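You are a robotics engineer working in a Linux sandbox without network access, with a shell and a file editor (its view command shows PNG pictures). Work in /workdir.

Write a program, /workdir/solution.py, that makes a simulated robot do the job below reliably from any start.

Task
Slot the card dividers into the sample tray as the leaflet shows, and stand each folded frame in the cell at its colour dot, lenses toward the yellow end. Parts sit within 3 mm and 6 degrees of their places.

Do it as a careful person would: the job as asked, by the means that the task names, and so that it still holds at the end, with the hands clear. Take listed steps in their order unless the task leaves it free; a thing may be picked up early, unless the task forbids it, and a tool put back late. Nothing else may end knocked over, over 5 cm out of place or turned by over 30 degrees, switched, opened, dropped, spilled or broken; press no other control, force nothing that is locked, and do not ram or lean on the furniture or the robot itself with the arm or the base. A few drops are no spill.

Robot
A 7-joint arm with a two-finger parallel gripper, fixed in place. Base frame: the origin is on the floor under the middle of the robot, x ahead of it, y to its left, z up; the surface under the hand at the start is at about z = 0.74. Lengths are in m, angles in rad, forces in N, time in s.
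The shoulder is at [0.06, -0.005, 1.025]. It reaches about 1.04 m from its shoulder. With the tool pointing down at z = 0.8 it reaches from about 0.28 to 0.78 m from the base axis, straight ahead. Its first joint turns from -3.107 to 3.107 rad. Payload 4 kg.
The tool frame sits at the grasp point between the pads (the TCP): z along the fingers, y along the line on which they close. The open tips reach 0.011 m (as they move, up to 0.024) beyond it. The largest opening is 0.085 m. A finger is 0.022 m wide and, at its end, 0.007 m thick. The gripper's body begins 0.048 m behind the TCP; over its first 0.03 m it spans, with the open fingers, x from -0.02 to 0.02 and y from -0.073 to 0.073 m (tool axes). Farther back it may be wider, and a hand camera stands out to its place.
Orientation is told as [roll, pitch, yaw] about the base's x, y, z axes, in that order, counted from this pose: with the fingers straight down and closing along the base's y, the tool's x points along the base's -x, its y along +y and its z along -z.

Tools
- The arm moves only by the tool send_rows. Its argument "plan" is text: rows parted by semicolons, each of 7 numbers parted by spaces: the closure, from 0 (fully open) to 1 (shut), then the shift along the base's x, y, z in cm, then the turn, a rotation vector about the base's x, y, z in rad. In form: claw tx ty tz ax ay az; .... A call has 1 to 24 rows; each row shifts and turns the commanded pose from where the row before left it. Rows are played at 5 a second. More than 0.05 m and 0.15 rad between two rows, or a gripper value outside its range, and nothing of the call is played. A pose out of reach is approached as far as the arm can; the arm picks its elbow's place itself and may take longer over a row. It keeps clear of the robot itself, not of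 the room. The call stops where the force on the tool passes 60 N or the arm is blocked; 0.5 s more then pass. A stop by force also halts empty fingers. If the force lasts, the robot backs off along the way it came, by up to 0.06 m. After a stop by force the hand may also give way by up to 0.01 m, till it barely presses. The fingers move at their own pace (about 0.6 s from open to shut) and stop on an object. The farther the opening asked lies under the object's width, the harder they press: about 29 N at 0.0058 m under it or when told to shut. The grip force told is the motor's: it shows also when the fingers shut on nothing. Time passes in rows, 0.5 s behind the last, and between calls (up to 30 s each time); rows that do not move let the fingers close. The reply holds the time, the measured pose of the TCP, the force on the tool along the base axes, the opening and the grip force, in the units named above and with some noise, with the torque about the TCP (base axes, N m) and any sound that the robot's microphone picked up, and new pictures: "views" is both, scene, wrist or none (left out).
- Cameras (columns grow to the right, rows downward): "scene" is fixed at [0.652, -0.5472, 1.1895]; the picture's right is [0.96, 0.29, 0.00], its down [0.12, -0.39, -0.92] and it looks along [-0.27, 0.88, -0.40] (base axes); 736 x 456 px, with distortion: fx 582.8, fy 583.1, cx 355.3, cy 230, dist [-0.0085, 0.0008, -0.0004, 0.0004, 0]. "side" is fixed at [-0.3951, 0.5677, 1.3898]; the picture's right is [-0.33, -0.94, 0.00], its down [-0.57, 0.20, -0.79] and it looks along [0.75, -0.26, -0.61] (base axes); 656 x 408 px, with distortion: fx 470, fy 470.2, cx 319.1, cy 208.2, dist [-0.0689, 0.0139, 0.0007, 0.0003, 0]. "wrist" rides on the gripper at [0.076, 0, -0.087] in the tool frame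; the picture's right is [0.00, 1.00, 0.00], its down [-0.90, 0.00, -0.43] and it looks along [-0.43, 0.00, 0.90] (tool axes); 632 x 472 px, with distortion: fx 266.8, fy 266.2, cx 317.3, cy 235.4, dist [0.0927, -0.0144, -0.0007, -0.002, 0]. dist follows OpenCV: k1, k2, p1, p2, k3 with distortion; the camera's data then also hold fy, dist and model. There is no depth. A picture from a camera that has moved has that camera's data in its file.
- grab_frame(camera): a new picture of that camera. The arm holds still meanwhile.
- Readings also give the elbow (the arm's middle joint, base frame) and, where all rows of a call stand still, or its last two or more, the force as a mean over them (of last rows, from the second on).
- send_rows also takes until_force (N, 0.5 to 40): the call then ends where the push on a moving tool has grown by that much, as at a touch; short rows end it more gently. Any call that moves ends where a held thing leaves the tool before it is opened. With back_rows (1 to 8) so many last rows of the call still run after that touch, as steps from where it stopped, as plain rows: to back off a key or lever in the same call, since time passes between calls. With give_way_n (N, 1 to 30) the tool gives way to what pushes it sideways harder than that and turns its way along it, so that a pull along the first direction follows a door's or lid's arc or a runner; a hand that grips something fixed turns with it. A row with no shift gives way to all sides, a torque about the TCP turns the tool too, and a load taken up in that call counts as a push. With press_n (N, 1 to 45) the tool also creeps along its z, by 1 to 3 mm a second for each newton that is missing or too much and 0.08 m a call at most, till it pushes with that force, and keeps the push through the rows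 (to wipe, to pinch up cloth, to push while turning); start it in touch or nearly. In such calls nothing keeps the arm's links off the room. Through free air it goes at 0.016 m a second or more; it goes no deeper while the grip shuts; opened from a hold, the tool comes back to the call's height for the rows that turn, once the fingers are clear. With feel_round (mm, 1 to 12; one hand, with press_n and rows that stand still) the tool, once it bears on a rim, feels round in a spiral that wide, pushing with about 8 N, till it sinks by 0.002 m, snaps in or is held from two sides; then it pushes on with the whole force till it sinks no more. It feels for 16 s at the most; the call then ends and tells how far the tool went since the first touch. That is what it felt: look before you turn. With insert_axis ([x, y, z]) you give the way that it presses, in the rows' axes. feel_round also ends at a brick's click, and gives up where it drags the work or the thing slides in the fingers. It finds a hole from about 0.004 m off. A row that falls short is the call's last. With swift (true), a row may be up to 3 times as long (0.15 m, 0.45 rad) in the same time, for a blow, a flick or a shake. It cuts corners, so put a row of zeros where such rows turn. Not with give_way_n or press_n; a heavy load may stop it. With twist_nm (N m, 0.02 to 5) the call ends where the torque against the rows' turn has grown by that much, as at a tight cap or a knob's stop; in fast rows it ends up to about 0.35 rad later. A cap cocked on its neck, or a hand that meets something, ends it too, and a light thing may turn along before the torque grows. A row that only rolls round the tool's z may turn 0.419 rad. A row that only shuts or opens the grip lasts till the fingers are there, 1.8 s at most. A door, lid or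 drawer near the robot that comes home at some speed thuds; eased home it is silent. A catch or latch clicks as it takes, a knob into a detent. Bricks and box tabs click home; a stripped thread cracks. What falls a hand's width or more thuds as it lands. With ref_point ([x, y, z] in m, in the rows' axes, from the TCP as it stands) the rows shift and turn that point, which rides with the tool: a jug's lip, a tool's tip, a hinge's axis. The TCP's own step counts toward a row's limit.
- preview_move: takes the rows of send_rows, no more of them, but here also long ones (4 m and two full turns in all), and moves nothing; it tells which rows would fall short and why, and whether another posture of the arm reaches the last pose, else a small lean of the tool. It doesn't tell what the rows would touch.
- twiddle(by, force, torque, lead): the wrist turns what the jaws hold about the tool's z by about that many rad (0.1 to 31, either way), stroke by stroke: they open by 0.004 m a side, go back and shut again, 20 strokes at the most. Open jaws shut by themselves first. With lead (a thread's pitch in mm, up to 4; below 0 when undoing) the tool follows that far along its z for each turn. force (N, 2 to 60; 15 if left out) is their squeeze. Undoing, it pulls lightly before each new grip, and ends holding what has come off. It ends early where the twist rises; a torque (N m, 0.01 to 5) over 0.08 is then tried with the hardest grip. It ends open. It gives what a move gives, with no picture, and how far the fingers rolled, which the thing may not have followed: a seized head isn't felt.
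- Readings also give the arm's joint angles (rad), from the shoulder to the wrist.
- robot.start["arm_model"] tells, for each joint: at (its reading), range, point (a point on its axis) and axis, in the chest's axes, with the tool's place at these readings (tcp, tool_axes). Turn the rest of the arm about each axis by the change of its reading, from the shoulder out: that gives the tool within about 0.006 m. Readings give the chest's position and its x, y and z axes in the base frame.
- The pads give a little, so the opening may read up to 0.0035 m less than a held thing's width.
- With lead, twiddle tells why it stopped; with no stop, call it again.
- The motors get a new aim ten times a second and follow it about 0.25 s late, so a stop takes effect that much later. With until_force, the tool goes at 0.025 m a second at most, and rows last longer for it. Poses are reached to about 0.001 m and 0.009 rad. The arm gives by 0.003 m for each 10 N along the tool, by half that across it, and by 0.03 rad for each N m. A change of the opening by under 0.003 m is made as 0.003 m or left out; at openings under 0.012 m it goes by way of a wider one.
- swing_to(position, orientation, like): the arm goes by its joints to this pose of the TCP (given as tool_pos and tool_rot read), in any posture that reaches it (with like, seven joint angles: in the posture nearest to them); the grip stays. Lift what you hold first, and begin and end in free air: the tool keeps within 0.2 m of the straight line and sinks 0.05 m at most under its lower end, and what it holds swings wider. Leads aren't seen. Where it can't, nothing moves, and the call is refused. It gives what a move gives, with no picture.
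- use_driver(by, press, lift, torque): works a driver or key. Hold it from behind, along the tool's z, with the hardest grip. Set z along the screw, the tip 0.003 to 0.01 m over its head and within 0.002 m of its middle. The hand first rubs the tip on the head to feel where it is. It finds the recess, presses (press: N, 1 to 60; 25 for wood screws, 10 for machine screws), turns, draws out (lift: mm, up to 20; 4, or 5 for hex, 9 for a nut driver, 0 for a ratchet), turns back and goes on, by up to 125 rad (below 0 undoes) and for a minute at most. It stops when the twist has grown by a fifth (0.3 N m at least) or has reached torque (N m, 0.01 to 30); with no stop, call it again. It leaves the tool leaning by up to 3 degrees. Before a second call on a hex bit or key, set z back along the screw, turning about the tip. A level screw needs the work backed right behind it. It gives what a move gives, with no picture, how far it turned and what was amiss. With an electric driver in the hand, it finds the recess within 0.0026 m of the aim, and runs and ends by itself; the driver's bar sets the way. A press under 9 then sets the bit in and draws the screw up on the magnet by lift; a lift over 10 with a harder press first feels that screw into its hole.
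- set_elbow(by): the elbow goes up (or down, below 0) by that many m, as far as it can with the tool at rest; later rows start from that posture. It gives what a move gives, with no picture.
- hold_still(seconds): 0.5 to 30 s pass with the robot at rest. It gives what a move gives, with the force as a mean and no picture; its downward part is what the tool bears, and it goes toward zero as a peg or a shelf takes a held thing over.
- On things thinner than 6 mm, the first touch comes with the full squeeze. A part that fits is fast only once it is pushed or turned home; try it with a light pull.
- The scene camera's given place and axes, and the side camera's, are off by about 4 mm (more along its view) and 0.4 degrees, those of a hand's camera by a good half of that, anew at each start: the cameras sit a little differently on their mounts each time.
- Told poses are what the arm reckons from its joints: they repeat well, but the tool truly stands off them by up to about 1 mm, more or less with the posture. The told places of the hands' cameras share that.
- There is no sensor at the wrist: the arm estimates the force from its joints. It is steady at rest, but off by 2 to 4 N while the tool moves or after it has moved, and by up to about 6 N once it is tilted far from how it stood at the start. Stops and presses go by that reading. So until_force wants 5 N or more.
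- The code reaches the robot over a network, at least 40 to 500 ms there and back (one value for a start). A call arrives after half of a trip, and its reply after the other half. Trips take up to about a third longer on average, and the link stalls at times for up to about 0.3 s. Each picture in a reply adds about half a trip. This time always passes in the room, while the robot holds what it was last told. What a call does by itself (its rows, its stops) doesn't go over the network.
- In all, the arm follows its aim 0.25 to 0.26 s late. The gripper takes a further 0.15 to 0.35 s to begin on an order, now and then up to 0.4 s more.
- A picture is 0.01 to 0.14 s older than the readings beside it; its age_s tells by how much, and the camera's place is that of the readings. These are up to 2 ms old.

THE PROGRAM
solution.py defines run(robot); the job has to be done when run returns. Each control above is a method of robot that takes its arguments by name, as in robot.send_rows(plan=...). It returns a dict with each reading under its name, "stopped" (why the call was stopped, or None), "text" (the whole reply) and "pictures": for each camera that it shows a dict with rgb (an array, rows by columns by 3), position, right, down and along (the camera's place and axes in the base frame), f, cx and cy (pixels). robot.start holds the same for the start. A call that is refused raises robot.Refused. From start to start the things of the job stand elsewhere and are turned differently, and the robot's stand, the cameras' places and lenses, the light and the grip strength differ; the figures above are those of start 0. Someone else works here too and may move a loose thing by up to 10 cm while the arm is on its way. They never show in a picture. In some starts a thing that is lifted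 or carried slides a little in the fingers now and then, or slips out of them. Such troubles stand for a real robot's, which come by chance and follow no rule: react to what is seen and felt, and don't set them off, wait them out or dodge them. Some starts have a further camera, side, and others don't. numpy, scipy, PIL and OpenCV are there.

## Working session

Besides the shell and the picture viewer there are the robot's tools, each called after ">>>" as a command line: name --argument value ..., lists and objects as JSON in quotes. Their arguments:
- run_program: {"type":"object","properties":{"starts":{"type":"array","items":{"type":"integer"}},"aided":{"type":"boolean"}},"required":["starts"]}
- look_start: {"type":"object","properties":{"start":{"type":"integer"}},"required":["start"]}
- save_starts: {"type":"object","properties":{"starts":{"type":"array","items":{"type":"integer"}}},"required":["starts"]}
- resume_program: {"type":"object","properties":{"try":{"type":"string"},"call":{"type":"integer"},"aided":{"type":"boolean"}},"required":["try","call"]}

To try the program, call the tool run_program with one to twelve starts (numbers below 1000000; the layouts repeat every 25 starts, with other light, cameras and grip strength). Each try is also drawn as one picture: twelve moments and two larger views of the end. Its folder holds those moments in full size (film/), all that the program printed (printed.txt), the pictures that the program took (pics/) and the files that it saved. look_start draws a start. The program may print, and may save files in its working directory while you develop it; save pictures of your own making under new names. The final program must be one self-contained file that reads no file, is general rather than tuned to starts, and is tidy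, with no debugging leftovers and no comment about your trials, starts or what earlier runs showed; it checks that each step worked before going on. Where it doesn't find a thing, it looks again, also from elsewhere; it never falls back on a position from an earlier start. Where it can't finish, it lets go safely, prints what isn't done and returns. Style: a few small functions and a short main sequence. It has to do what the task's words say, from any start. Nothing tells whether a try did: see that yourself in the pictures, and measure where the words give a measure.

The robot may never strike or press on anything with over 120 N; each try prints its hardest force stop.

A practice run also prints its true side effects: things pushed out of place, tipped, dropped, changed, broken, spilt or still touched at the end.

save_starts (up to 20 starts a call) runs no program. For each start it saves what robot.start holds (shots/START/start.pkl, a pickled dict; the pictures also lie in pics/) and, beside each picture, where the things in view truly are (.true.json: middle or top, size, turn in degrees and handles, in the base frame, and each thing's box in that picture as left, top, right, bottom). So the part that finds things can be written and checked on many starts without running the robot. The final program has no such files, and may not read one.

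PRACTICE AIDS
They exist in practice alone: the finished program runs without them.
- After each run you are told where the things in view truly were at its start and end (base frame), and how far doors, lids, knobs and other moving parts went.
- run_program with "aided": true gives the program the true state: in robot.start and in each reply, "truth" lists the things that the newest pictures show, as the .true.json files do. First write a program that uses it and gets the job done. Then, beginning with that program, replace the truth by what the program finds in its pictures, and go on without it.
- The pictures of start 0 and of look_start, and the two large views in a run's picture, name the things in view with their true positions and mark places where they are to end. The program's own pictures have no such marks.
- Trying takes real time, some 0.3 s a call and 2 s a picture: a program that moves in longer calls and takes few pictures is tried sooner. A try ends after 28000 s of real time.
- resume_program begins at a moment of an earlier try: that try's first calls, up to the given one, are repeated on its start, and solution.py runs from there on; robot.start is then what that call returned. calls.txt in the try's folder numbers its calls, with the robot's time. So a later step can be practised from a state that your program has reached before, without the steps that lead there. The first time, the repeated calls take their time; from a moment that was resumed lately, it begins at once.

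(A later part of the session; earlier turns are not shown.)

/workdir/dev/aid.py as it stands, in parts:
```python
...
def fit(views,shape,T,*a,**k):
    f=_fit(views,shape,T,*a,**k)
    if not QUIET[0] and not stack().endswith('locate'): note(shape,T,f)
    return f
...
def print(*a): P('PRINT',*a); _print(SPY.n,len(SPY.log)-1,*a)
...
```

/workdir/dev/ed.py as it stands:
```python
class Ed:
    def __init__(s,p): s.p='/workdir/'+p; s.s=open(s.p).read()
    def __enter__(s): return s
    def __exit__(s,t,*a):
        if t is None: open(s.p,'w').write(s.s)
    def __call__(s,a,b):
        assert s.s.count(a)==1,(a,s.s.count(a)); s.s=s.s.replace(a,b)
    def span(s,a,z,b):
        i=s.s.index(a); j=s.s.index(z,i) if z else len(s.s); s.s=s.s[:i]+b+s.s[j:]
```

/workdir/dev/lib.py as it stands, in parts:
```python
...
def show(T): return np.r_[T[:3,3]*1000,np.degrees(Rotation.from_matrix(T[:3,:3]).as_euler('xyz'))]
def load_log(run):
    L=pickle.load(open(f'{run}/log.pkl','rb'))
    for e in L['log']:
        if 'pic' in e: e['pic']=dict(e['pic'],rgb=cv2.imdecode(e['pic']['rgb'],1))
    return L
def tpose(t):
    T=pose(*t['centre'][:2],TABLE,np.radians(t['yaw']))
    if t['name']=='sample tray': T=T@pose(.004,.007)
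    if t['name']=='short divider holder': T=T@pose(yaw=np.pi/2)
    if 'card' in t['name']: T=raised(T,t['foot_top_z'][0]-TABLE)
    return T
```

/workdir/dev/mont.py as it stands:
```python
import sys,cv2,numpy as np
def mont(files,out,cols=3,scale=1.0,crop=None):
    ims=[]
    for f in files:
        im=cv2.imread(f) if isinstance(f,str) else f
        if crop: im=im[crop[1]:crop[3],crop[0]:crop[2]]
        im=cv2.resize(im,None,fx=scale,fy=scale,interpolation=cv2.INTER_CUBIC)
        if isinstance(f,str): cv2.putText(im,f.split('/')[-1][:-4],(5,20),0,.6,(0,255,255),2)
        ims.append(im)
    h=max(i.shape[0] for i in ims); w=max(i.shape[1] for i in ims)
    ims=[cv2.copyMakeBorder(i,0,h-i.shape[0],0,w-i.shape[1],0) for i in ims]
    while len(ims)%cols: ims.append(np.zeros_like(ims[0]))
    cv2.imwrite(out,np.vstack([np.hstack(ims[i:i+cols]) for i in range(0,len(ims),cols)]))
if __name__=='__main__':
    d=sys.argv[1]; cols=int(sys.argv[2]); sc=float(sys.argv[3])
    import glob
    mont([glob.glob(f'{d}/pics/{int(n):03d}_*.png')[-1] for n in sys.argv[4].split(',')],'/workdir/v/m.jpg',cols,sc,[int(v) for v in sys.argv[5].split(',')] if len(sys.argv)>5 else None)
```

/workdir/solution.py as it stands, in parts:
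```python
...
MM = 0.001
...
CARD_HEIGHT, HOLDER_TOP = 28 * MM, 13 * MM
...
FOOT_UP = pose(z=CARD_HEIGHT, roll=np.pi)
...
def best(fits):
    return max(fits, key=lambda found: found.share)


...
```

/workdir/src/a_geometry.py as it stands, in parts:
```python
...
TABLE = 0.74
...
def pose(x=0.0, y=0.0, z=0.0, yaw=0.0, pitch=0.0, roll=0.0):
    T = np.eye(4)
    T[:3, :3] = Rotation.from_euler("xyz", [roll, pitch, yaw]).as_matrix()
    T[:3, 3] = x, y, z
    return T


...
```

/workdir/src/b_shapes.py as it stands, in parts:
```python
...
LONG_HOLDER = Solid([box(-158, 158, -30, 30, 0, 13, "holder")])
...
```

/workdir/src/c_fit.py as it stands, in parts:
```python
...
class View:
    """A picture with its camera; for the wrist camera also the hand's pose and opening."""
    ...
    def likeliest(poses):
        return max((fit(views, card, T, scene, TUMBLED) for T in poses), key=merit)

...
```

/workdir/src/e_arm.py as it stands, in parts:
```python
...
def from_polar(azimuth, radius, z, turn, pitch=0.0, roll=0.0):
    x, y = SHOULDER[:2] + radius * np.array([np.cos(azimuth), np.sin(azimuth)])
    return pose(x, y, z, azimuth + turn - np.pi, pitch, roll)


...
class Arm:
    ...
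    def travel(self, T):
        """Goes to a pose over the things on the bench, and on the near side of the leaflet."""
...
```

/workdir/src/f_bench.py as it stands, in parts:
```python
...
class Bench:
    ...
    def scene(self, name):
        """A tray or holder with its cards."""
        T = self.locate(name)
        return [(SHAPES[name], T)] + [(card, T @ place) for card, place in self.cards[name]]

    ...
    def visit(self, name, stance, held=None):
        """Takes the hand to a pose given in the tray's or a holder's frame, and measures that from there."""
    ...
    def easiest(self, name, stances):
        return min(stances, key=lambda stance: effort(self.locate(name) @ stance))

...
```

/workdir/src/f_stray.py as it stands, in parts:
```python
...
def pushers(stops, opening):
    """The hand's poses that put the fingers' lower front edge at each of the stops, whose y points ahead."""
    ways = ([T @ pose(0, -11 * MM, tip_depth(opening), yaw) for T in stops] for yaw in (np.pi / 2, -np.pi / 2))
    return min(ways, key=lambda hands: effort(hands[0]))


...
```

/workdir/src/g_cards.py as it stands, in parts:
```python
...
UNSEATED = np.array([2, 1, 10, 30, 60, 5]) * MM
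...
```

```bash
cd /workdir; cat dev/t_mc.py; cat dev/build.py; cat dev/lib.py; tail -80 runs/038_start24/log.txt
```

```text
from lib import *
from multiprocessing import Pool
import collections
class FA:
    aim=np.eye(4)
    def __getattr__(s,n): return lambda *a:None
class A:
    def __init__(s): pass
def case(a):
    run,k,seed=a; cv2.setNumThreads(1)
    L=pickle.load(open(run+'/log.pkl','rb')); rng=np.random.default_rng(seed)
    b=Bench(None); b.poses={n:T for n,T in L['poses'].items() if n in b.cards}
    fr=[t for t in L['log'][0]['truth']+L['log'][2]['truth']+L['log'][4]['truth'] if t['name']=='sample frame']
    for c,t in zip(FRAMES,{tuple(t['centre']):t for t in fr}.values()): b.poses[c]=tpose(t)
    for t in L['truth']:
        if t['name']=='odds tin': b.poses['tin']=tpose(t)
    D=dividers(b)
    for d in D[:k]: b.cards[d.holder].pop(0); b.cards['tray'].append((d.card,d.seats[0]))
    d=D[k]; slot=b.cards[d.holder].pop(0)[1]; H=b.poses[d.holder]
    T0,grip=d.choose([H@slot@f for f in FLIPS]); T1=b.poses['tray']@pose(0,-.7*d.seat[1,3])@d.seat@pose(.035)
    p0,p1=polar(T0@grip),polar(T1@grip); u=np.clip(rng.uniform(-.4,1.3),0,1); p=p0+u*(p1-p0); p[1]=min(p[1],.62) if 0<u<1 else p[1]; p[4:]=0
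    T=from_polar(*p)@inv(d.grip()); side=rng.choice([0,np.pi])
    s=Stray(b,d.card,T); b.locate=lambda n:b.poses[n]; s.scene=[(GUIDES,b.poses["tray"])]+[p for n in b.cards for p in b.scene(n)]+[(BULK if n in FRAMES else SHAPES[n],T) for n,T in b.poses.items() if n not in b.cards]
    for _ in range(50):
        F=pose(*(T[:2,3]+rng.normal(size=2)*.015),TABLE,yaw_of(T)+side+rng.normal()*.08)@pose(0,-.014)
        rest=[slide(d.card,[F@pose(0,y)],s.scene)[0] for y in (-.008,0,.008)]
        if np.ptp([r[2,3] for r in rest])<.003: break
    F=rest[1]; T=F@FLAT; out=[]; F0=F
    for _ in range(5):
        try: p=w=s.next_move(T)
        except Trouble: out.append('FAIL'); break
        if len(s.pinches)>3700: out.append('STEEP')
        if isinstance(p,Push): w=None
        if w and not w[2]: out.append('pinch'); break
        if w:
            out.append('foot'); held=inv(w[0]@w[1].pose)@w[0]@pose(roll=w[1].roll); d.held=held; d.stray=s; d.arm=FA(); d.turn_over(); N=s.near
            side=np.sign(N[2,1]); F=level(N)@pose(0,-side*.012,0,np.pi*(side<0)); F=slide(d.card,[F,F],s.scene)[0]; T=F@FLAT; 
            T=max((T@f for f in (pose(),FOOT_UP)),key=lambda Q:-(Q[:3,2]@N[:3,2])); continue
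        if len(p.hands)>2: out.append('stand'); break
        out.append('along'); T=s.near
    return (run[-7:],k,seed,' '.join(out),show(inv(b.poses['tray'])@F0).round().astype(int).tolist(),[(np.array([sh.boxes[i][0] for i in range(len(sh.boxes))]),np.array([sh.boxes[i][1] for i in range(len(sh.boxes))]),P) for sh,P in s.scene],F0,d.half)
if __name__=='__main__':
    R=sorted(glob.glob('/workdir/runs/011*')+glob.glob('/workdir/runs/012*')+glob.glob('/workdir/runs/020*')+glob.glob('/workdir/runs/022*'))
    R=[r for r in R if all(n in pickle.load(open(r+'/log.pkl','rb')).get('poses',{}) for n in ('tray','long holder','short holder'))]
    jobs=[(r,k,1000*i+k+int(sys.argv[1])*7) for i,r in enumerate(R) for k in range(7)]
    res=Pool(2).map(case,jobs)
    for lng in (1,0): print(collections.Counter(r[3] for r in res if (r[1]<2)==lng))
    ims=[]
    for r in res:
        if ('FAIL' in r[3] or 'STEEP' in r[3]) and len(ims)<24:
            print(r[:5]); im=np.full((300,330,3),255,np.uint8); c=r[6][:2,3]
            px=lambda P:np.int32((P[:,:2]-c)*[650,-650]+[165,150])
            for lo,hi,P in r[5]:
                for l,h in zip(lo,hi): cv2.polylines(im,[px(apply(P,np.array([[l[0],l[1],0],[h[0],l[1],0],[h[0],h[1],0],[l[0],h[1],0]])))],True,(0,0,0) if h[2]+P[2,3]<.765 else (0,120,255))
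            h=r[7]; cv2.polylines(im,[px(apply(r[6],np.array([[-h,-.014,0],[-h,.014,0],[h,.014,0],[h,-.014,0]])))],False,(255,0,0),2); cv2.polylines(im,[px(apply(r[6],np.array([[-h,-.014,0],[h,-.014,0]])))],False,(0,0,255),2)
            cv2.putText(im,'%s %d z%d p%d r%d'%(r[0],r[1],r[4][2],r[4][4],norm(c-SHOULDER[:2])*100),(3,12),0,.45,(0,100,0),1); ims.append(im)
    if ims: mont(ims,'/workdir/v/m.jpg',6)
import sys,glob
parts=sorted(glob.glob('/workdir/src/[a-y]_*.py'))
extra=sys.argv[1:] or ['/workdir/src/z_main.py']
open('/workdir/solution.py','w').write(''.join(open(f).read() for f in parts+extra))
import glob,json,pickle,sys,os
for _f in sorted(glob.glob('/workdir/src/[a-y]_*.py')): exec(compile(open(_f).read(),_f,'exec'))
from mont import mont
import cam as C
np.set_printoptions(suppress=True,linewidth=200,precision=2)
def draw(view,items,scale=2,reach=2,crop=None):
    im=cv2.resize(view.rgb.astype(np.uint8)[:,:,::-1],None,fx=scale,fy=scale,interpolation=cv2.INTER_CUBIC)
    for it in items:
        shape,T=it[:2]; scene=it[2] if len(it)>2 else ()
        P,_,_=shape.outline(view,T,scene); uv=view.project(apply(T,P))
        for q,ok in zip(uv,view.shows(uv,5)):
            cv2.circle(im,tuple(np.int32((q+.5)*scale*16-8)),12,(0,255,255) if ok else (255,0,255),-1,cv2.LINE_AA,4)
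    return im
def show(T): return np.r_[T[:3,3]*1000,np.degrees(Rotation.from_matrix(T[:3,:3]).as_euler('xyz'))]
def load_log(run):
    L=pickle.load(open(f'{run}/log.pkl','rb'))
    for e in L['log']:
        if 'pic' in e: e['pic']=dict(e['pic'],rgb=cv2.imdecode(e['pic']['rgb'],1))
    return L
def tpose(t):
    T=pose(*t['centre'][:2],TABLE,np.radians(t['yaw']))
    if t['name']=='sample tray': T=T@pose(.004,.007)
    if t['name']=='short divider holder': T=T@pose(yaw=np.pi/2)
    if 'card' in t['name']: T=raised(T,t['foot_top_z'][0]-TABLE)
    return T
301 73 recover/find shold 1.00 1.00 26 d [-1.56  1.08 -0.    0.    0.   -0.18] 
301 73 recover/find shold 1.00 1.00 26 d [-1.56  1.08 -0.    0.    0.   -0.18] 
301 73 recover/find lcard 0.96 1.00 657 d [12.34 14.04  0.96 90.   -0.03  0.03] true [-1.17 -0.96 -0.64] yaw -0.2 tilt 90/90
301 73 PRINT FOUND 0.96 657 [  27 -189    2   90    0 -157]  [-1.17 -0.96 -0.64] yaw -0.2 tilt 90/90
301 73 PRINT SHIFT ('ALONG', 12, False, [-123, -252, 33], [-108, -245, 33])
308 73 recover/shift/feel z 33.5 F [-1.2, 1.7, 0.3] w 12.0 None 
309 73 recover/shift z 32.3 F [-1.7, 2.6, -0.2] w 12.0 None 
310 73 PRINT TROUBLE recover the fallen card could not be picked up
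313 74 is_home/is_home/visit tray 0.98 0.96 554 d [-0.4  -0.05  0.18 -0.03 -0.    0.06] true 1.5 -0.1 -0.2 yaw -0.4 tilt 0
313 74 is_home/is_home/visit tray 0.98 0.96 554 d [-0.4  -0.05  0.18 -0.03 -0.    0.06] true 1.5 -0.1 -0.2 yaw -0.4 tilt 0
313 74 is_home/is_home lcard 0.50 1.00 151 d [-2.3   0.45 -9.24  0.03  0.39  0.2 ] true [-25.78 113.36  -7.99] yaw 22.4 tilt 0/90
313 74 is_home/is_home lcard 0.33 0.20 151 d [-1.19  1.53 -4.55 -5.43  2.5  -0.1 ] true [-27.71 112.18  -9.06] yaw 22.7 tilt 5/90
313 74 is_home/is_home lcard 0.26 0.60 120 d [ 0.25  1.8  -3.78 -2.41 -1.93  0.07] true [-28.23 112.16 -16.48] yaw 22.6 tilt 3/90
313 74 is_home/is_home lcard 0.56 0.20 262 d [ 0.01  0.95  7.02 11.96 -0.09 -0.03] true [-28.53 105.13 -61.8 ] yaw 22.7 tilt 12/90
313 74 HOME long divider 2 False
313 74 MOVE long divider 2
319 77 recover/find tray 0.96 0.94 842 d [ 0.51  0.27  0.18  0.05  0.05 -0.07] true 1.0 -0.4 -0.2 yaw -0.3 tilt 0
319 77 recover/find tray 0.96 0.94 842 d [ 0.51  0.27  0.18  0.05  0.05 -0.07] true 1.0 -0.4 -0.2 yaw -0.3 tilt 0
319 77 recover/find lhold 0.16 0.48 73 d [-1.09  4.61  0.17  0.    0.02 -0.87] true -1.7 8.5 -0.2 yaw 3.6 tilt 0
319 77 recover/find lhold 0.13 0.41 61 d [-1.14  4.14  0.23  0.    0.01 -1.78] true -1.8 9.0 -0.2 yaw 4.5 tilt 0
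319 77 recover/find shold 1.00 1.00 30 d [-1.59  1.17  0.    0.    0.   -0.1 ] 
319 77 recover/find shold 1.00 1.00 30 d [-1.58  1.18  0.    0.    0.   -0.1 ] 
319 77 recover/find lcard 0.95 1.00 652 d [11.91 13.94  0.57 90.   -0.07 -0.01] true [-1.08 -0.57 -0.69] yaw -0.2 tilt 90/90
319 77 PRINT FOUND 0.95 652 [  27 -189    2   90    0 -157]  [-1.08 -0.57 -0.69] yaw -0.2 tilt 90/90
319 77 PRINT SHIFT ('ALONG', 12, False, [-123, -252, 33], [-109, -246, 33])
324 77 recover/shift/feel z 32.6 F [-0.8, 1.2, 0.6] w 12.0 None 
325 77 recover/shift z 32.5 F [-0.9, 1.5, -0.4] w 12.0 None 
332 80 recover/find tray 0.98 0.97 854 d [-0.05  0.05  0.14  0.06  0.04  0.02] true 1.0 -0.4 -0.1 yaw -0.3 tilt 0
332 80 recover/find tray 0.97 0.97 852 d [-0.05  0.05  0.14  0.06  0.04  0.02] true 1.0 -0.4 -0.1 yaw -0.3 tilt 0
332 80 recover/find lhold 0.17 0.53 79 d [-1.15  4.68  0.25  0.    0.02 -0.67] true -1.6 8.5 -0.2 yaw 3.4 tilt 0
332 80 recover/find lhold 0.14 0.39 66 d [-1.16  4.12  0.18  0.    0.02 -1.63] true -1.8 9.0 -0.2 yaw 4.4 tilt 0
332 80 recover/find shold 1.00 1.00 27 d [-1.34  1.15 -0.   -0.    0.   -0.14] 
332 80 recover/find shold 1.00 1.00 27 d [-1.35  1.15 -0.   -0.    0.   -0.14] 
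332 80 recover/find lcard 0.96 1.00 658 d [11.8  14.04  0.34 90.   -0.13  0.  ] true [-0.88 -0.34 -0.65] yaw -0.2 tilt 90/90
332 80 PRINT FOUND 0.96 658 [  27 -189    1   90    0 -157]  [-0.88 -0.34 -0.65] yaw -0.2 tilt 90/90
332 80 PRINT SHIFT ('ALONG', 12, False, [-123, -252, 33], [-107, -245, 33])
338 80 recover/shift/feel z 33.3 F [-1.2, 1.2, 1.3] w 12.0 None 
339 80 recover/shift z 32.4 F [-2.0, 1.6, -0.2] w 12.0 None 
346 83 recover/find tray 0.94 0.93 826 d [ 0.03 -0.11  0.28  0.09  0.04 -0.02] true 1.0 -0.3 -0.3 yaw -0.3 tilt 0
346 83 recover/find tray 0.94 0.93 826 d [ 0.03 -0.11  0.28  0.09  0.04 -0.02] true 1.0 -0.3 -0.3 yaw -0.3 tilt 0
346 83 recover/find lhold 0.17 0.48 79 d [-1.1   4.36  0.2   0.    0.03 -0.86] true -1.7 8.8 -0.2 yaw 3.6 tilt 0
346 83 recover/find lhold 0.13 0.41 60 d [-1.19  3.93  0.26  0.01  0.02 -1.75] true -1.8 9.2 -0.3 yaw 4.5 tilt 0
346 83 recover/find shold 1.00 1.00 27 d [-1.2   1.03  0.01  0.   -0.   -0.05] 
346 83 recover/find shold 1.00 1.00 27 d [-1.2   1.03  0.01  0.   -0.   -0.05] 
346 83 recover/find lcard 0.96 1.00 653 d [12.15 14.01  0.62 90.   -0.13 -0.01] true [-1.04 -0.62 -0.64] yaw -0.2 tilt 90/90
346 83 PRINT FOUND 0.96 653 [  27 -189    2   90    0 -157]  [-1.04 -0.62 -0.64] yaw -0.2 tilt 90/90
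346 83 PRINT SHIFT ('ALONG', 12, False, [-123, -252, 33], [-108, -246, 33])
352 83 recover/shift/feel z 32.5 F [-0.7, 1.9, 1.0] w 12.0 None 
353 83 recover/shift z 32.2 F [-1.0, 1.8, -0.6] w 12.0 None 
360 86 recover/find tray 0.97 0.96 850 d [-0.08 -0.07 -0.03  0.03  0.04  0.02] true 1.1 -0.2 0.0 yaw -0.3 tilt 0
360 86 recover/find tray 0.97 0.96 850 d [-0.08 -0.07 -0.03  0.03  0.04  0.02] true 1.1 -0.2 0.0 yaw -0.3 tilt 0
360 86 recover/find lhold 0.17 0.50 79 d [-0.95  4.66  0.15  0.    0.02 -0.79] true -1.9 8.5 -0.1 yaw 3.5 tilt 0
360 86 recover/find lhold 0.11 0.35 50 d [-1.09  3.18  0.25  0.01  0.01 -2.43] true -2.0 9.9 -0.2 yaw 5.2 tilt 0
360 86 recover/find shold 1.00 1.00 27 d [-1.36  1.21  0.    0.    0.   -0.17] 
360 86 recover/find shold 1.00 1.00 27 d [-1.35  1.21  0.    0.    0.   -0.16] 
360 86 recover/find lcard 0.96 1.00 656 d [11.99 14.07  0.49 90.   -0.17  0.  ] true [-1.03 -0.48 -0.57] yaw -0.2 tilt 90/90
360 86 PRINT FOUND 0.96 656 [  27 -189    1   90    0 -157]  [-1.03 -0.48 -0.57] yaw -0.2 tilt 90/90
360 86 PRINT SHIFT ('ALONG', 12, False, [-123, -252, 33], [-108, -245, 33])
367 86 recover/shift/feel z 33.1 F [-1.2, 0.7, 1.2] w 12.0 None 
368 86 recover/shift z 31.8 F [-1.5, 1.9, 0.5] w 12.0 None 
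375 89 recover/find tray 0.96 0.95 848 d [-0.05  0.13  0.1   0.02  0.03 -0.01] true 1.1 -0.4 -0.1 yaw -0.3 tilt 0
375 89 recover/find tray 0.96 0.95 848 d [-0.05  0.13  0.1   0.02  0.03 -0.01] true 1.1 -0.4 -0.1 yaw -0.3 tilt 0
375 89 recover/find lhold 0.17 0.53 81 d [-0.9   4.85  0.28  0.    0.02 -0.63] true -1.9 8.3 -0.3 yaw 3.4 tilt 0
375 89 recover/find lhold 0.13 0.37 62 d [-0.98  4.42  0.19  0.01  0.02 -1.47] true -1.9 8.7 -0.2 yaw 4.2 tilt 0
375 89 recover/find shold 1.00 1.00 30 d [-1.68  1.13 -0.01 -0.    0.   -0.24] 
375 89 recover/find shold 1.00 1.00 30 d [-1.68  1.13 -0.01 -0.    0.   -0.24] 
375 89 recover/find lcard 0.96 1.00 655 d [12.02 13.9   0.44 90.   -0.12  0.01] true [-1.05 -0.44 -0.67] yaw -0.2 tilt 90/90
375 89 PRINT FOUND 0.96 655 [  27 -189    1   90    0 -157]  [-1.05 -0.44 -0.67] yaw -0.2 tilt 90/90
375 89 PRINT SHIFT ('ALONG', 12, False, [-123, -252, 33], [-108, -246, 33])
382 89 recover/shift/feel z 32.8 F [-0.1, 2.2, 0.3] w 12.0 None 
383 89 recover/shift z 32.0 F [-1.5, 2.2, 0.5] w 12.0 None 
384 89 PRINT TROUBLE recover the fallen card could not be picked up
387 90 is_home/is_home/visit tray 0.98 0.95 545 d [-0.43 -0.54  0.03 -0.02  0.    0.04] true 1.6 0.2 -0.0 yaw -0.3 tilt 0
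387 90 is_home/is_home/visit tray 0.98 0.96 546 d [-0.43 -0.53  0.03 -0.02  0.    0.04] true 1.6 0.2 -0.0 yaw -0.3 tilt 0
387 90 is_home/is_home lcard 0.50 1.00 151 d [-2.33  0.39 -9.69  0.22  0.44  0.2 ] true [-25.89 113.18  -7.95] yaw 22.5 tilt 0/90
387 90 is_home/is_home lcard 0.25 0.20 113 d [-0.51  1.5  -3.93 -2.8   1.96 -0.08] true [-28.51 112.07 -14.6 ] yaw 22.7 tilt 3/90
387 90 is_home/is_home lcard 0.26 0.60 121 d [ 0.43  1.7  -4.11 -2.3  -1.85  0.07] true [-28.51 111.98 -16.42] yaw 22.6 tilt 3/90
387 90 is_home/is_home lcard 0.56 0.20 261 d [-0.19  1.06  5.96 12.24  0.1   0.02] true [-28.28 104.76 -61.29] yaw 22.6 tilt 12/90
387 90 HOME long divider 2 False
387 90 PRINT UNDONE long divider 2 the fallen card could not be picked up
```

```bash
cd /workdir/dev; cat > t_ob.py <<'EOF'
from lib import *
import time
for run in sys.argv[1:]:
  for run in sorted(glob.glob(f'/workdir/runs/{run}*')):
    L=load_log(run); log=L['log']
    for i,e in enumerate(log):
        if 'loose' not in e: continue
        views=[View(x['pic'],L['mount'],x['width']) for x in log[i-2:i+1]]
        prev=[f for f in e['fits'] if f[0]=='lhold']
        tr=[t for x in log[i-2:i+1] for t in x['truth'] or [] if t['name']=='long divider holder']
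        if not prev or not tr: continue
        T=prev[0][1]; TT=tpose(tr[0])
        def err(P): d=show(inv(P)@TT); return '(%.1f %.1f %.1f)'%(d[0],d[1],(d[5]+90)%180-90)
        if abs(show(inv(T)@TT)[1])<3 and prev[0][3]>0.6: continue
        out=[]
        for g in (pose(),pose(0,.012),pose(0,-.012),pose(yaw=.08),pose(yaw=-.08)):
            f=fit(views,LONG_HOLDER,T@g,[],reaches=(12,6,3,2)); out.append('%.2f %d %s'%(f.share,f.count,err(f.pose)))
        print(run[-11:],i,err(T),'old %.2f %.2f'%(prev[0][3],prev[1][3]),out)
EOF
python3 t_ob.py 038 037 2>&1 | cut -c1-260
```

```text
038_start24 54 (-2.7 13.2 2.7) old 0.20 0.13 ['0.18 89 (-1.8 8.7 3.4)', '0.88 358 (-1.5 0.4 -0.3)', '0.27 140 (-1.6 28.1 -0.2)', '0.39 199 (-1.5 13.5 -0.2)', '0.13 61 (-2.6 12.8 6.8)']
038_start24 57 (-2.7 13.2 2.7) old 0.18 0.14 ['0.18 84 (-1.8 8.9 3.4)', '0.91 367 (-1.7 0.3 -0.3)', '0.27 135 (-1.8 28.1 -0.1)', '0.45 210 (-1.6 13.6 -0.2)', '0.14 66 (-2.4 12.9 6.8)']
038_start24 61 (-2.7 13.2 2.7) old 0.17 0.12 ['0.15 73 (-1.8 10.0 3.9)', '0.91 367 (-1.6 0.4 -0.3)', '0.25 127 (-1.8 28.0 -0.1)', '0.45 204 (-1.5 13.6 -0.2)', '0.14 68 (-2.2 13.3 6.8)']
038_start24 64 (-2.7 13.2 2.7) old 0.18 0.14 ['0.17 79 (-1.9 9.2 3.5)', '0.90 362 (-1.7 0.5 -0.3)', '0.25 128 (-1.8 27.9 -0.2)', '0.45 205 (-1.6 13.6 -0.2)', '0.14 65 (-2.3 13.0 6.8)']
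038_start24 67 (-2.7 13.2 2.7) old 0.18 0.13 ['0.15 72 (-1.8 9.5 3.6)', '0.90 361 (-1.7 0.5 -0.3)', '0.26 127 (-1.9 28.1 -0.1)', '0.45 206 (-1.6 13.7 -0.2)', '0.14 64 (-2.3 13.3 6.8)']
038_start24 70 (-2.7 13.2 2.7) old 0.19 0.13 ['0.16 73 (-1.9 9.4 3.5)', '0.90 362 (-1.7 0.5 -0.3)', '0.26 128 (-1.8 28.1 -0.2)', '0.44 203 (-1.6 13.6 -0.2)', '0.13 60 (-2.4 13.3 6.8)']
038_start24 73 (-2.7 13.2 2.7) old 0.17 0.13 ['0.15 72 (-1.8 9.7 3.9)', '0.91 363 (-1.6 0.3 -0.2)', '0.35 172 (-1.9 28.4 -0.2)', '0.45 204 (-1.6 13.7 -0.2)', '0.14 66 (-2.3 13.2 6.7)']
038_start24 77 (-2.7 13.2 2.7) old 0.16 0.13 ['0.15 72 (-1.8 10.0 3.9)', '0.91 364 (-1.5 0.4 -0.2)', '0.27 132 (-1.7 28.3 -0.2)', '0.44 201 (-1.5 13.7 -0.2)', '0.13 59 (-2.1 13.3 6.8)']
038_start24 80 (-2.7 13.2 2.7) old 0.17 0.14 ['0.17 78 (-1.7 9.8 3.7)', '0.91 364 (-1.5 0.4 -0.3)', '0.26 128 (-1.7 28.2 -0.2)', '0.44 200 (-1.5 13.7 -0.2)', '0.14 65 (-2.3 13.1 6.9)']
038_start24 83 (-2.7 13.2 2.7) old 0.17 0.13 ['0.16 75 (-1.7 9.9 3.8)', '0.91 364 (-1.6 0.4 -0.3)', '0.27 135 (-1.8 28.3 -0.2)', '0.44 202 (-1.5 13.7 -0.2)', '0.15 69 (-2.1 13.4 6.7)']
038_start24 86 (-2.7 13.2 2.7) old 0.17 0.11 ['0.14 68 (-1.9 9.7 3.9)', '0.91 363 (-1.7 0.3 -0.2)', '0.28 138 (-1.7 28.2 -0.1)', '0.44 201 (-1.6 13.6 -0.2)', '0.14 66 (-2.4 13.4 6.7)']
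038_start24 89 (-2.7 13.2 2.7) old 0.17 0.13 ['0.16 76 (-1.9 9.3 3.7)', '0.91 365 (-1.7 0.4 -0.3)', '0.26 126 (-1.9 28.3 -0.2)', '0.44 200 (-1.7 13.7 -0.2)', '0.14 67 (-2.3 13.5 6.7)']
```

```bash
cd /workdir/dev; cp -r ../src ../src_038; PYTHONPATH=. python3 - <<'EOF'
from ed import Ed
with Ed('src/f_bench.py') as r:
    r("""            found = best(fit(views, shape, T, cards, reaches=(first, 12, 6, 3, 2)) for first in (12, 24))
""","""            found = best(fit(views, shape, T @ nudge, cards) for nudge in NUDGES)
""")
    r("""SURVEY_HEIGHT = 1.08
""","""SURVEY_HEIGHT = 1.08
NUDGES = [pose(x * MM, y * MM) for x, y in ((0, 0), (0, 12), (0, -12), (12, 0), (-12, 0))]
""")
EOF
cd ..; python3 dev/build.py; awk 'length>120{print FILENAME": "FNR": "length}' src/*.py; python3 -m pyflakes solution.py 2>&1 | head; python3 - <<'EOF'
import ast,re,collections
s=open('/workdir/solution.py').read(); t=ast.parse(s)
names=set()
for n in ast.walk(t):
    if isinstance(n,(ast.FunctionDef,ast.ClassDef)): names.add(n.name)
    if isinstance(n,ast.Name) and isinstance(n.ctx,ast.Store): names.add(n.id)
    if isinstance(n,ast.Attribute) and isinstance(n.ctx,ast.Store): names.add(n.attr)
    if isinstance(n,ast.arg): names.add(n.arg)
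    if isinstance(n,ast.alias): names.add(n.asname or n.name)
print([n for n in names if len(re.findall(r'\b'+n+r'\b',s))<2])
EOF
```

```text
src/c_fit.py: 240: 121
src/f_stray.py: 49: 125
src/g_cards.py: 70: 128
src/g_cards.py: 138: 123
src/g_cards.py: 141: 121
src/h_frames.py: 90: 121
python3.13: No module named pyflakes
['run']
```

```bash
cd /workdir/dev; PYTHONPATH=. python3 - <<'EOF'
from ed import Ed
with Ed('src/c_fit.py') as r:
    r("""    found = likeliest(found.pose @ side @ pose(roll=roll) for side in (pose(), FOOT_UP) for roll in np.arange(-2, 3) / 3)
""","""    found = likeliest(found.pose @ side @ pose(roll=k / 3) for side in (pose(), FOOT_UP) for k in range(-2, 3))
""")
with Ed('src/f_stray.py') as r:
    r("""                self.arm.travel(from_polar(azimuth + 0.1 * turn * high, min(radius, 0.62), TABLE + 0.17 + 0.15 * high, turn))
""","""                aside, z = (0.1 * turn, 0.32) if high else (0, 0.17)
                self.arm.travel(from_polar(azimuth + aside, min(radius, SAFE_RADIUS), TABLE + z, turn))
""")
    r("""        if steep or np.degrees(abs(roll)) < (max(36, 52 - 20 * abs(along)) if depth > 8 * MM else 47 - 25 * abs(along)):
""","""        sure = max(36, 52 - 20 * abs(along)) if depth > 8 * MM else 47 - 25 * abs(along)
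        if steep or abs(roll) < np.radians(sure):
""")
with Ed('src/e_arm.py') as r:
    r("""CRUISE = TABLE + 0.12
""","""CRUISE = TABLE + 0.12
SAFE_RADIUS = 0.62                  # from the shoulder's axis; the leaflet stands beyond it
""")
    r("min(start[1], end[1], 0.62)","min(start[1], end[1], SAFE_RADIUS)")
with Ed('src/f_bench.py') as r:
    r("min(radius, 0.62)","min(radius, SAFE_RADIUS)")
with Ed('src/g_cards.py') as r:
    r("""        places = [tray @ pose(self.seat[0, 3] + 15 * MM, 0, 0.05, side * np.pi / 2, roll=-side * np.pi / 4) for side in (1, -1)]
""","""        places = [tray @ pose(self.seat[0, 3] + 15 * MM, 0, 0.05, yaw, roll=-yaw / 2) for yaw in CROSSWISE]
""")
    r("""        view = bench.visit("tray", bench.easiest("tray", [seat @ pose(z=0.1, yaw=yaw) for yaw in (np.pi / 2, -np.pi / 2)]))
""","""        view = bench.visit("tray", bench.easiest("tray", [seat @ pose(z=0.1, yaw=yaw) for yaw in CROSSWISE]))
""")
    r("""        found = best(fit([view], self.card, home @ guess, bench.scene("tray"), UNSEATED, (6, 4, 2)) for guess in guesses)
""","""        found = best(fit([view], self.card, home @ T, bench.scene("tray"), UNSEATED, (6, 4, 2)) for T in guesses)
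""")
with Ed('src/h_frames.py') as r:
    r("""        places = [holder @ pose(z=HOLDER_TOP, yaw=yaw) @ pose(0, 25 * MM) @ rest for yaw in np.radians(range(0, 360, 3))]
""","""        places = [holder @ pose(z=HOLDER_TOP, yaw=k * np.pi / 60) @ pose(0, 25 * MM) @ rest for k in range(120)]
""")
with Ed('src/a_geometry.py') as r:
    r("""FLIPS = pose(), pose(yaw=np.pi)
""","""FLIPS = pose(), pose(yaw=np.pi)
CROSSWISE = np.pi / 2, -np.pi / 2
""")
EOF
cd ..; sed -i 's/for yaw in (np.pi \/ 2, -np.pi \/ 2)/for yaw in CROSSWISE/' src/*.py; grep -n CROSSWISE src/*.py | cut -c1-170; python3 dev/build.py; awk 'length>120{print FILENAME": "FNR": "length}' src/*.py; python3 -c "
import importlib.util
s=importlib.util.spec_from_file_location('s','/workdir/solution.py'); m=importlib.util.module_from_spec(s); s.loader.exec_module(m); print('ok')"; wc -l solution.py
```

```text
src/a_geometry.py:77:CROSSWISE = np.pi / 2, -np.pi / 2
src/f_bench.py:116:        stances = [pose(*TRAY.dots.mean(0), yaw) @ pose(0.05, 0, 0.11) for yaw in CROSSWISE]
src/f_stray.py:32:    ways = ([T @ pose(0, -11 * MM, tip_depth(opening), yaw) for T in stops] for yaw in CROSSWISE)
src/g_cards.py:70:        places = [tray @ pose(self.seat[0, 3] + 15 * MM, 0, 0.05, yaw, roll=-yaw / 2) for yaw in CROSSWISE]
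src/g_cards.py:138:        view = bench.visit("tray", bench.easiest("tray", [seat @ pose(z=0.1, yaw=yaw) for yaw in CROSSWISE]))
src/g_cards.py:154:                    [pose((n - 2) * PITCH, 0, FLOOR, yaw) for yaw in CROSSWISE]) for n in range(5)]
src/h_frames.py:110:        stances = [self.cell @ MIDDLE @ pose(yaw=yaw) @ pose(0.025, 0, 0.075) for yaw in CROSSWISE]
ok
1493 solution.py
```

>>> run_program --starts '[104,110,119,124,127,138]' --aided false

```text
start 104: the program ran to its end; ended at 556 s after 324 calls; force stops 0; side effects: none; picture: runs/039_start104/film.png
truly, at the start (base frame, m): sample tray middle [0.415, 0.36, 0.75], turned -46.0 degrees; long card divider middle [0.273, 0.181, 0.758], turned -41.0 degrees; long card divider middle [0.298, 0.21, 0.758], turned -41.0 degrees; short card divider middle [0.173, 0.628, 0.758], turned 66.0 degrees; short card divider middle [0.205, 0.613, 0.758], turned 66.0 degrees; short card divider middle [0.238, 0.598, 0.758], turned 66.0 degrees; short card divider middle [0.271, 0.584, 0.758], turned 66.0 degrees; short card divider middle [0.304, 0.569, 0.758], turned 66.0 degrees; sample frame middle [0.655, 0.161, 0.761], turned -140.0 degrees; sample frame middle [0.483, 0.083, 0.761], turned -120.0 degrees; sample frame middle [0.773, 0.131, 0.761], turned -170.0 degrees; sample frame middle [0.723, -0.032, 0.761], turned -123.0 degrees; sample frame middle [0.613, 0.214, 0.761], turned -137.0 degrees; sample frame middle [0.552, -0.031, 0.761], turned -151.0 degrees; long divider holder middle [0.286, 0.195, 0.746], turned -41.0 degrees; right temple middle [0.485, 0.077, 0.766], turned to 0.0 degrees (shut 0.0, open 90.0)
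truly, at the end (base frame, m): sample tray middle [0.416, 0.36, 0.75], turned -46.0 degrees; long card divider middle [0.476, 0.413, 0.758], turned -46.0 degrees; long card divider middle [0.369, 0.31, 0.758], turned -46.0 degrees; short card divider middle [0.491, 0.29, 0.758], turned 44.0 degrees; short card divider middle [0.457, 0.326, 0.758], turned 44.0 degrees; short card divider middle [0.423, 0.362, 0.758], turned 44.0 degrees; short card divider middle [0.389, 0.397, 0.758], turned 44.0 degrees; short card divider middle [0.354, 0.433, 0.758], turned 44.0 degrees; sample frame middle [0.333, 0.457, 0.765], turned -136.0 degrees; sample frame middle [0.367, 0.421, 0.765], turned -136.0 degrees; sample frame middle [0.402, 0.385, 0.765], turned -136.0 degrees; sample frame middle [0.435, 0.349, 0.765], turned -136.0 degrees; sample frame middle [0.469, 0.313, 0.765], turned -136.0 degrees; sample frame middle [0.504, 0.277, 0.765], turned -136.0 degrees; left temple middle [0.482, 0.304, 0.77], turned to 8.0 degrees (shut 8.0, open 90.0); right temple middle [0.47, 0.306, 0.77], turned to 0.0 degrees (shut 0.0, open 90.0)
truly, parts that move: right temple turns from 0 (shut) to 90 (open) degrees: 0 at the start, 0 to 0 on the way, 0 at the end; left temple turns from 8 (shut) to 90 (open) degrees: 8 at the start, 8 to 8 on the way, 8 at the end

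start 110: the program ran to its end; ended at 807 s after 458 calls; force stops 0; side effects: none; picture: runs/039_start110/film.png
truly, at the start (base frame, m): sample tray middle [0.556, -0.029, 0.75], turned -88.0 degrees; long card divider middle [0.345, -0.019, 0.758], turned -103.0 degrees; long card divider middle [0.382, -0.028, 0.758], turned -103.0 degrees; short card divider middle [0.638, 0.326, 0.758], turned -19.0 degrees; short card divider middle [0.627, 0.292, 0.758], turned -19.0 degrees; short card divider middle [0.615, 0.258, 0.758], turned -19.0 degrees; short card divider middle [0.603, 0.224, 0.758], turned -19.0 degrees; short card divider middle [0.592, 0.19, 0.758], turned -19.0 degrees; sample frame middle [0.655, -0.351, 0.761], turned 174.0 degrees; sample frame middle [0.378, -0.268, 0.761], turned -151.0 degrees; sample frame middle [0.731, -0.471, 0.761], turned -119.0 degrees; sample frame middle [0.506, -0.496, 0.761], turned 76.0 degrees; sample frame middle [0.684, -0.273, 0.761], turned -164.0 degrees; sample frame middle [0.479, -0.37, 0.761], turned -163.0 degrees; long divider holder middle [0.364, -0.024, 0.746], turned -103.0 degrees; right temple middle [0.682, -0.279, 0.766], turned to 0.0 degrees (shut 0.0, open 90.0)
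truly, at the end (base frame, m): sample tray middle [0.556, -0.03, 0.75], turned -88.0 degrees; long card divider middle [0.488, -0.035, 0.758], turned 92.0 degrees; long card divider middle [0.637, -0.03, 0.758], turned 92.0 degrees; short card divider middle [0.565, -0.132, 0.758], turned 2.0 degrees; short card divider middle [0.564, -0.082, 0.758], turned 2.0 degrees; short card divider middle [0.562, -0.033, 0.758], turned 2.0 degrees; short card divider middle [0.561, 0.017, 0.758], turned 2.0 degrees; short card divider middle [0.559, 0.066, 0.758], turned 2.0 degrees; sample frame middle [0.559, 0.098, 0.765], turned -178.0 degrees; sample frame middle [0.561, 0.048, 0.765], turned -178.0 degrees; sample frame middle [0.739, -0.473, 0.761], turned -110.0 degrees; sample frame middle [0.564, -0.051, 0.765], turned -178.0 degrees; sample frame middle [0.565, -0.099, 0.765], turned -178.0 degrees; sample frame middle [0.566, -0.15, 0.765], turned -178.0 degrees; left temple middle [0.564, 0.033, 0.77], turned to 8.0 degrees (shut 8.0, open 90.0); right temple middle [0.557, 0.043, 0.77], turned to 0.0 degrees (shut 0.0, open 90.0)
truly, parts that move: right temple turns from 0 (shut) to 90 (open) degrees: 0 at the start, 0 to 0.3 on the way, 0 at the end; left temple turns from 8 (shut) to 90 (open) degrees: 8 at the start, 8 to 8 on the way, 8 at the end; right temple turns from 0 (shut) to 90 (open) degrees: 0 at the start, 0 to 0 on the way, 0 at the end; right temple turns from 0 (shut) to 90 (open) degrees: 0 at the start, 0 to 0 on the way, 0 at the end
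Not done: brown frame: something was in the way.

start 119: the program ran to its end; ended at 992 s after 516 calls; force stops 0; side effects: none; picture: runs/039_start119/film.png
truly, at the start (base frame, m): sample tray middle [0.587, 0.464, 0.75], turned -54.0 degrees; long card divider middle [0.433, 0.307, 0.758], turned -38.0 degrees; long card divider middle [0.457, 0.337, 0.758], turned -38.0 degrees; short card divider middle [0.255, 0.672, 0.758], turned 43.0 degrees; short card divider middle [0.28, 0.646, 0.758], turned 43.0 degrees; short card divider middle [0.304, 0.62, 0.758], turned 43.0 degrees; short card divider middle [0.329, 0.593, 0.758], turned 43.0 degrees; short card divider middle [0.354, 0.567, 0.758], turned 43.0 degrees; sample frame middle [0.744, 0.315, 0.761], turned -122.0 degrees; sample frame middle [0.629, 0.189, 0.761], turned 46.0 degrees; sample frame middle [0.892, 0.14, 0.761], turned -24.0 degrees; sample frame middle [0.746, -0.006, 0.761], turned -35.0 degrees; sample frame middle [0.779, 0.247, 0.761], turned 36.0 degrees; sample frame middle [0.68, 0.128, 0.761], turned 67.0 degrees; left temple middle [0.616, 0.197, 0.766], turned to 8.0 degrees (shut 8.0, open 90.0); right temple middle [0.627, 0.195, 0.766], turned to 0.0 degrees (shut 0.0, open 90.0)
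truly, at the end (base frame, m): sample tray middle [0.587, 0.464, 0.75], turned -54.0 degrees; long card divider middle [0.654, 0.509, 0.758], turned -54.0 degrees; long card divider middle [0.534, 0.422, 0.758], turned -54.0 degrees; short card divider middle [0.536, 0.546, 0.758], turned 36.0 degrees; short card divider middle [0.565, 0.505, 0.758], turned 36.0 degrees; short card divider middle [0.594, 0.465, 0.758], turned 36.0 degrees; short card divider middle [0.623, 0.425, 0.758], turned 36.0 degrees; short card divider middle [0.652, 0.385, 0.758], turned 36.0 degrees; sample frame middle [0.518, 0.571, 0.765], turned -144.0 degrees; sample frame middle [0.547, 0.531, 0.765], turned -144.0 degrees; sample frame middle [0.575, 0.49, 0.765], turned -144.0 degrees; sample frame middle [0.605, 0.451, 0.765], turned -144.0 degrees; sample frame middle [0.634, 0.41, 0.765], turned -144.0 degrees; sample frame middle [0.663, 0.37, 0.765], turned -144.0 degrees; left temple middle [0.645, 0.4, 0.77], turned to 8.0 degrees (shut 8.0, open 90.0); right temple middle [0.634, 0.404, 0.77], turned to 0.0 degrees (shut 0.0, open 90.0)
truly, parts that move: left temple turns from 8 (shut) to 90 (open) degrees: 8 at the start, 8 to 8 on the way, 8 at the end; right temple turns from 0 (shut) to 90 (open) degrees: 0 at the start, 0 to 0.1 on the way, 0 at the end; right temple turns from 0 (shut) to 90 (open) degrees: 0 at the start, 0 to 0 on the way, 0 at the end; right temple turns from 0 (shut) to 90 (open) degrees: 0.1 at the start, 0.1 to 0.1 on the way, 0.1 at the end; right temple turns from 0 (shut) to 90 (open) degrees: 0 at the start, 0 to 0 on the way, 0 at the end; right temple turns from 0 (shut) to 90 (open) degrees: 0 at the start, 0 to 0 on the way, 0 at the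 end

start 124: the program ran to its end; ended at 574 s after 342 calls; force stops 0; side effects: none; picture: runs/039_start124/film.png
truly, at the start (base frame, m): sample tray middle [0.396, 0.456, 0.75], turned -58.0 degrees; long card divider middle [0.295, 0.244, 0.758], turned -38.0 degrees; long card divider middle [0.319, 0.274, 0.758], turned -38.0 degrees; short card divider middle [0.167, 0.744, 0.758], turned 53.0 degrees; short card divider middle [0.196, 0.722, 0.758], turned 53.0 degrees; short card divider middle [0.225, 0.7, 0.758], turned 53.0 degrees; short card divider middle [0.254, 0.679, 0.758], turned 53.0 degrees; short card divider middle [0.283, 0.657, 0.758], turned 53.0 degrees; sample frame middle [0.617, 0.338, 0.761], turned -136.0 degrees; sample frame middle [0.49, 0.174, 0.761], turned -133.0 degrees; sample frame middle [0.689, 0.169, 0.761], turned 129.0 degrees; sample frame middle [0.657, 0.009, 0.761], turned 59.0 degrees; sample frame middle [0.629, 0.291, 0.761], turned 42.0 degrees; sample frame middle [0.56, 0.114, 0.761], turned -148.0 degrees; steel test ball middle [0.068, 0.501, 0.752], turned -45.0 degrees; odds tin middle [0.068, 0.501, 0.749], turned -45.0 degrees
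truly, at the end (base frame, m): sample tray middle [0.396, 0.455, 0.75], turned -58.0 degrees; long card divider middle [0.466, 0.495, 0.758], turned -58.0 degrees; long card divider middle [0.34, 0.417, 0.758], turned -58.0 degrees; short card divider middle [0.35, 0.54, 0.758], turned 32.0 degrees; short card divider middle [0.377, 0.498, 0.758], turned 32.0 degrees; short card divider middle [0.403, 0.456, 0.758], turned 32.0 degrees; short card divider middle [0.429, 0.414, 0.758], turned 32.0 degrees; short card divider middle [0.455, 0.371, 0.758], turned 32.0 degrees; sample frame middle [0.334, 0.567, 0.765], turned -148.0 degrees; sample frame middle [0.361, 0.526, 0.765], turned -148.0 degrees; sample frame middle [0.386, 0.484, 0.765], turned -148.0 degrees; sample frame middle [0.413, 0.441, 0.765], turned -148.0 degrees; sample frame middle [0.439, 0.398, 0.765], turned -148.0 degrees; sample frame middle [0.464, 0.357, 0.765], turned -148.0 degrees; left temple middle [0.475, 0.345, 0.77], turned to 8.0 degrees (shut 8.0, open 90.0); right temple middle [0.464, 0.35, 0.77], turned to 0.0 degrees (shut 0.0, open 90.0)
truly, parts that move: left temple turns from 8 (shut) to 90 (open) degrees: 8 at the start, 8 to 8 on the way, 8 at the end; right temple turns from 0 (shut) to 90 (open) degrees: 0 at the start, 0 to 0 on the way, 0 at the end; left temple turns from 8 (shut) to 90 (open) degrees: 8 at the start, 8 to 8 on the way, 8 at the end; left temple turns from 8 (shut) to 90 (open) degrees: 8 at the start, 8 to 8 on the way, 8 at the end

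start 127: the program ran to its end; ended at 665 s after 359 calls; force stops 0; side effects: none; picture: runs/039_start127/film.png
truly, at the start (base frame, m): sample tray middle [0.563, 0.392, 0.75], turned -43.0 degrees; long card divider middle [0.399, 0.269, 0.758], turned -50.0 degrees; long card divider middle [0.428, 0.293, 0.758], turned -50.0 degrees; short card divider middle [0.288, 0.643, 0.758], turned 41.0 degrees; short card divider middle [0.312, 0.616, 0.758], turned 41.0 degrees; short card divider middle [0.336, 0.588, 0.758], turned 41.0 degrees; short card divider middle [0.359, 0.561, 0.758], turned 41.0 degrees; short card divider middle [0.383, 0.534, 0.758], turned 41.0 degrees; sample frame middle [0.791, 0.233, 0.761], turned -151.0 degrees; sample frame middle [0.622, 0.152, 0.761], turned -135.0 degrees; sample frame middle [0.876, 0.085, 0.761], turned 61.0 degrees; sample frame middle [0.73, 0.019, 0.761], turned 171.0 degrees; sample frame middle [0.747, 0.289, 0.761], turned 62.0 degrees; sample frame middle [0.66, 0.089, 0.761], turned -129.0 degrees; steel test ball middle [0.216, 0.496, 0.752], turned -61.0 degrees; odds tin middle [0.216, 0.496, 0.749], turned -61.0 degrees
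truly, at the end (base frame, m): sample tray middle [0.563, 0.392, 0.75], turned -43.0 degrees; long card divider middle [0.621, 0.449, 0.758], turned -43.0 degrees; long card divider middle [0.519, 0.34, 0.758], turned -43.0 degrees; short card divider middle [0.642, 0.327, 0.758], turned 47.0 degrees; short card divider middle [0.607, 0.361, 0.758], turned 47.0 degrees; short card divider middle [0.57, 0.394, 0.758], turned 47.0 degrees; short card divider middle [0.534, 0.428, 0.758], turned 47.0 degrees; short card divider middle [0.498, 0.462, 0.758], turned 47.0 degrees; sample frame middle [0.475, 0.483, 0.765], turned -132.0 degrees; sample frame middle [0.511, 0.45, 0.765], turned -133.0 degrees; sample frame middle [0.548, 0.415, 0.765], turned -131.0 degrees; sample frame middle [0.584, 0.382, 0.765], turned -133.0 degrees; sample frame middle [0.62, 0.348, 0.765], turned -133.0 degrees; sample frame middle [0.657, 0.314, 0.765], turned -132.0 degrees; left temple middle [0.633, 0.34, 0.77], turned to 8.0 degrees (shut 8.0, open 90.0); right temple middle [0.658, 0.308, 0.77], turned to 0.0 degrees (shut 0.0, open 90.0)
truly, parts that move: left temple turns from 8 (shut) to 90 (open) degrees: 8 at the start, 8 to 8 on the way, 8 at the end; right temple turns from 0 (shut) to 90 (open) degrees: 0 at the start, 0 to 0 on the way, 0 at the end

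start 138: the program ran to its end; ended at 958 s after 454 calls; force stops 0; side effects: none; picture: runs/039_start138/film.png
truly, at the start (base frame, m): sample tray middle [0.416, 0.476, 0.75], turned -35.0 degrees; long card divider middle [0.215, 0.333, 0.758], turned -52.0 degrees; long card divider middle [0.245, 0.356, 0.758], turned -52.0 degrees; short card divider middle [0.117, 0.771, 0.758], turned 41.0 degrees; short card divider middle [0.141, 0.744, 0.758], turned 41.0 degrees; short card divider middle [0.165, 0.717, 0.758], turned 41.0 degrees; short card divider middle [0.189, 0.69, 0.758], turned 41.0 degrees; short card divider middle [0.213, 0.663, 0.758], turned 41.0 degrees; sample frame middle [0.693, 0.249, 0.761], turned 107.0 degrees; sample frame middle [0.444, 0.181, 0.761], turned -139.0 degrees; sample frame middle [0.757, 0.15, 0.761], turned -116.0 degrees; sample frame middle [0.562, 0.095, 0.761], turned -169.0 degrees; sample frame middle [0.594, 0.313, 0.761], turned 25.0 degrees; sample frame middle [0.472, 0.148, 0.761], turned -128.0 degrees; long divider holder middle [0.23, 0.345, 0.746], turned -52.0 degrees; right temple middle [0.445, 0.175, 0.766], turned to 0.0 degrees (shut 0.0, open 90.0)
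truly, at the end (base frame, m): sample tray middle [0.417, 0.476, 0.75], turned -35.0 degrees; long card divider middle [0.465, 0.54, 0.758], turned 145.0 degrees; long card divider middle [0.38, 0.418, 0.758], turned 145.0 degrees; short card divider middle [0.504, 0.422, 0.758], turned 55.0 degrees; short card divider middle [0.464, 0.45, 0.758], turned 55.0 degrees; short card divider middle [0.423, 0.479, 0.758], turned 55.0 degrees; short card divider middle [0.383, 0.508, 0.758], turned 55.0 degrees; short card divider middle [0.342, 0.536, 0.758], turned 55.0 degrees; sample frame middle [0.316, 0.554, 0.765], turned -125.0 degrees; sample frame middle [0.356, 0.526, 0.765], turned -125.0 degrees; sample frame middle [0.398, 0.498, 0.765], turned -125.0 degrees; sample frame middle [0.438, 0.47, 0.765], turned -125.0 degrees; sample frame middle [0.478, 0.441, 0.765], turned -125.0 degrees; sample frame middle [0.519, 0.411, 0.765], turned -125.0 degrees; left temple middle [0.492, 0.435, 0.77], turned to 8.0 degrees (shut 8.0, open 90.0); right temple middle [0.481, 0.435, 0.77], turned to 0.0 degrees (shut 0.0, open 90.0)
truly, parts that move: right temple turns from 0 (shut) to 90 (open) degrees: 0 at the start, 0 to 0 on the way, 0 at the end; left temple turns from 8 (shut) to 90 (open) degrees: 8 at the start, 8 to 8 on the way, 8 at the end
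```

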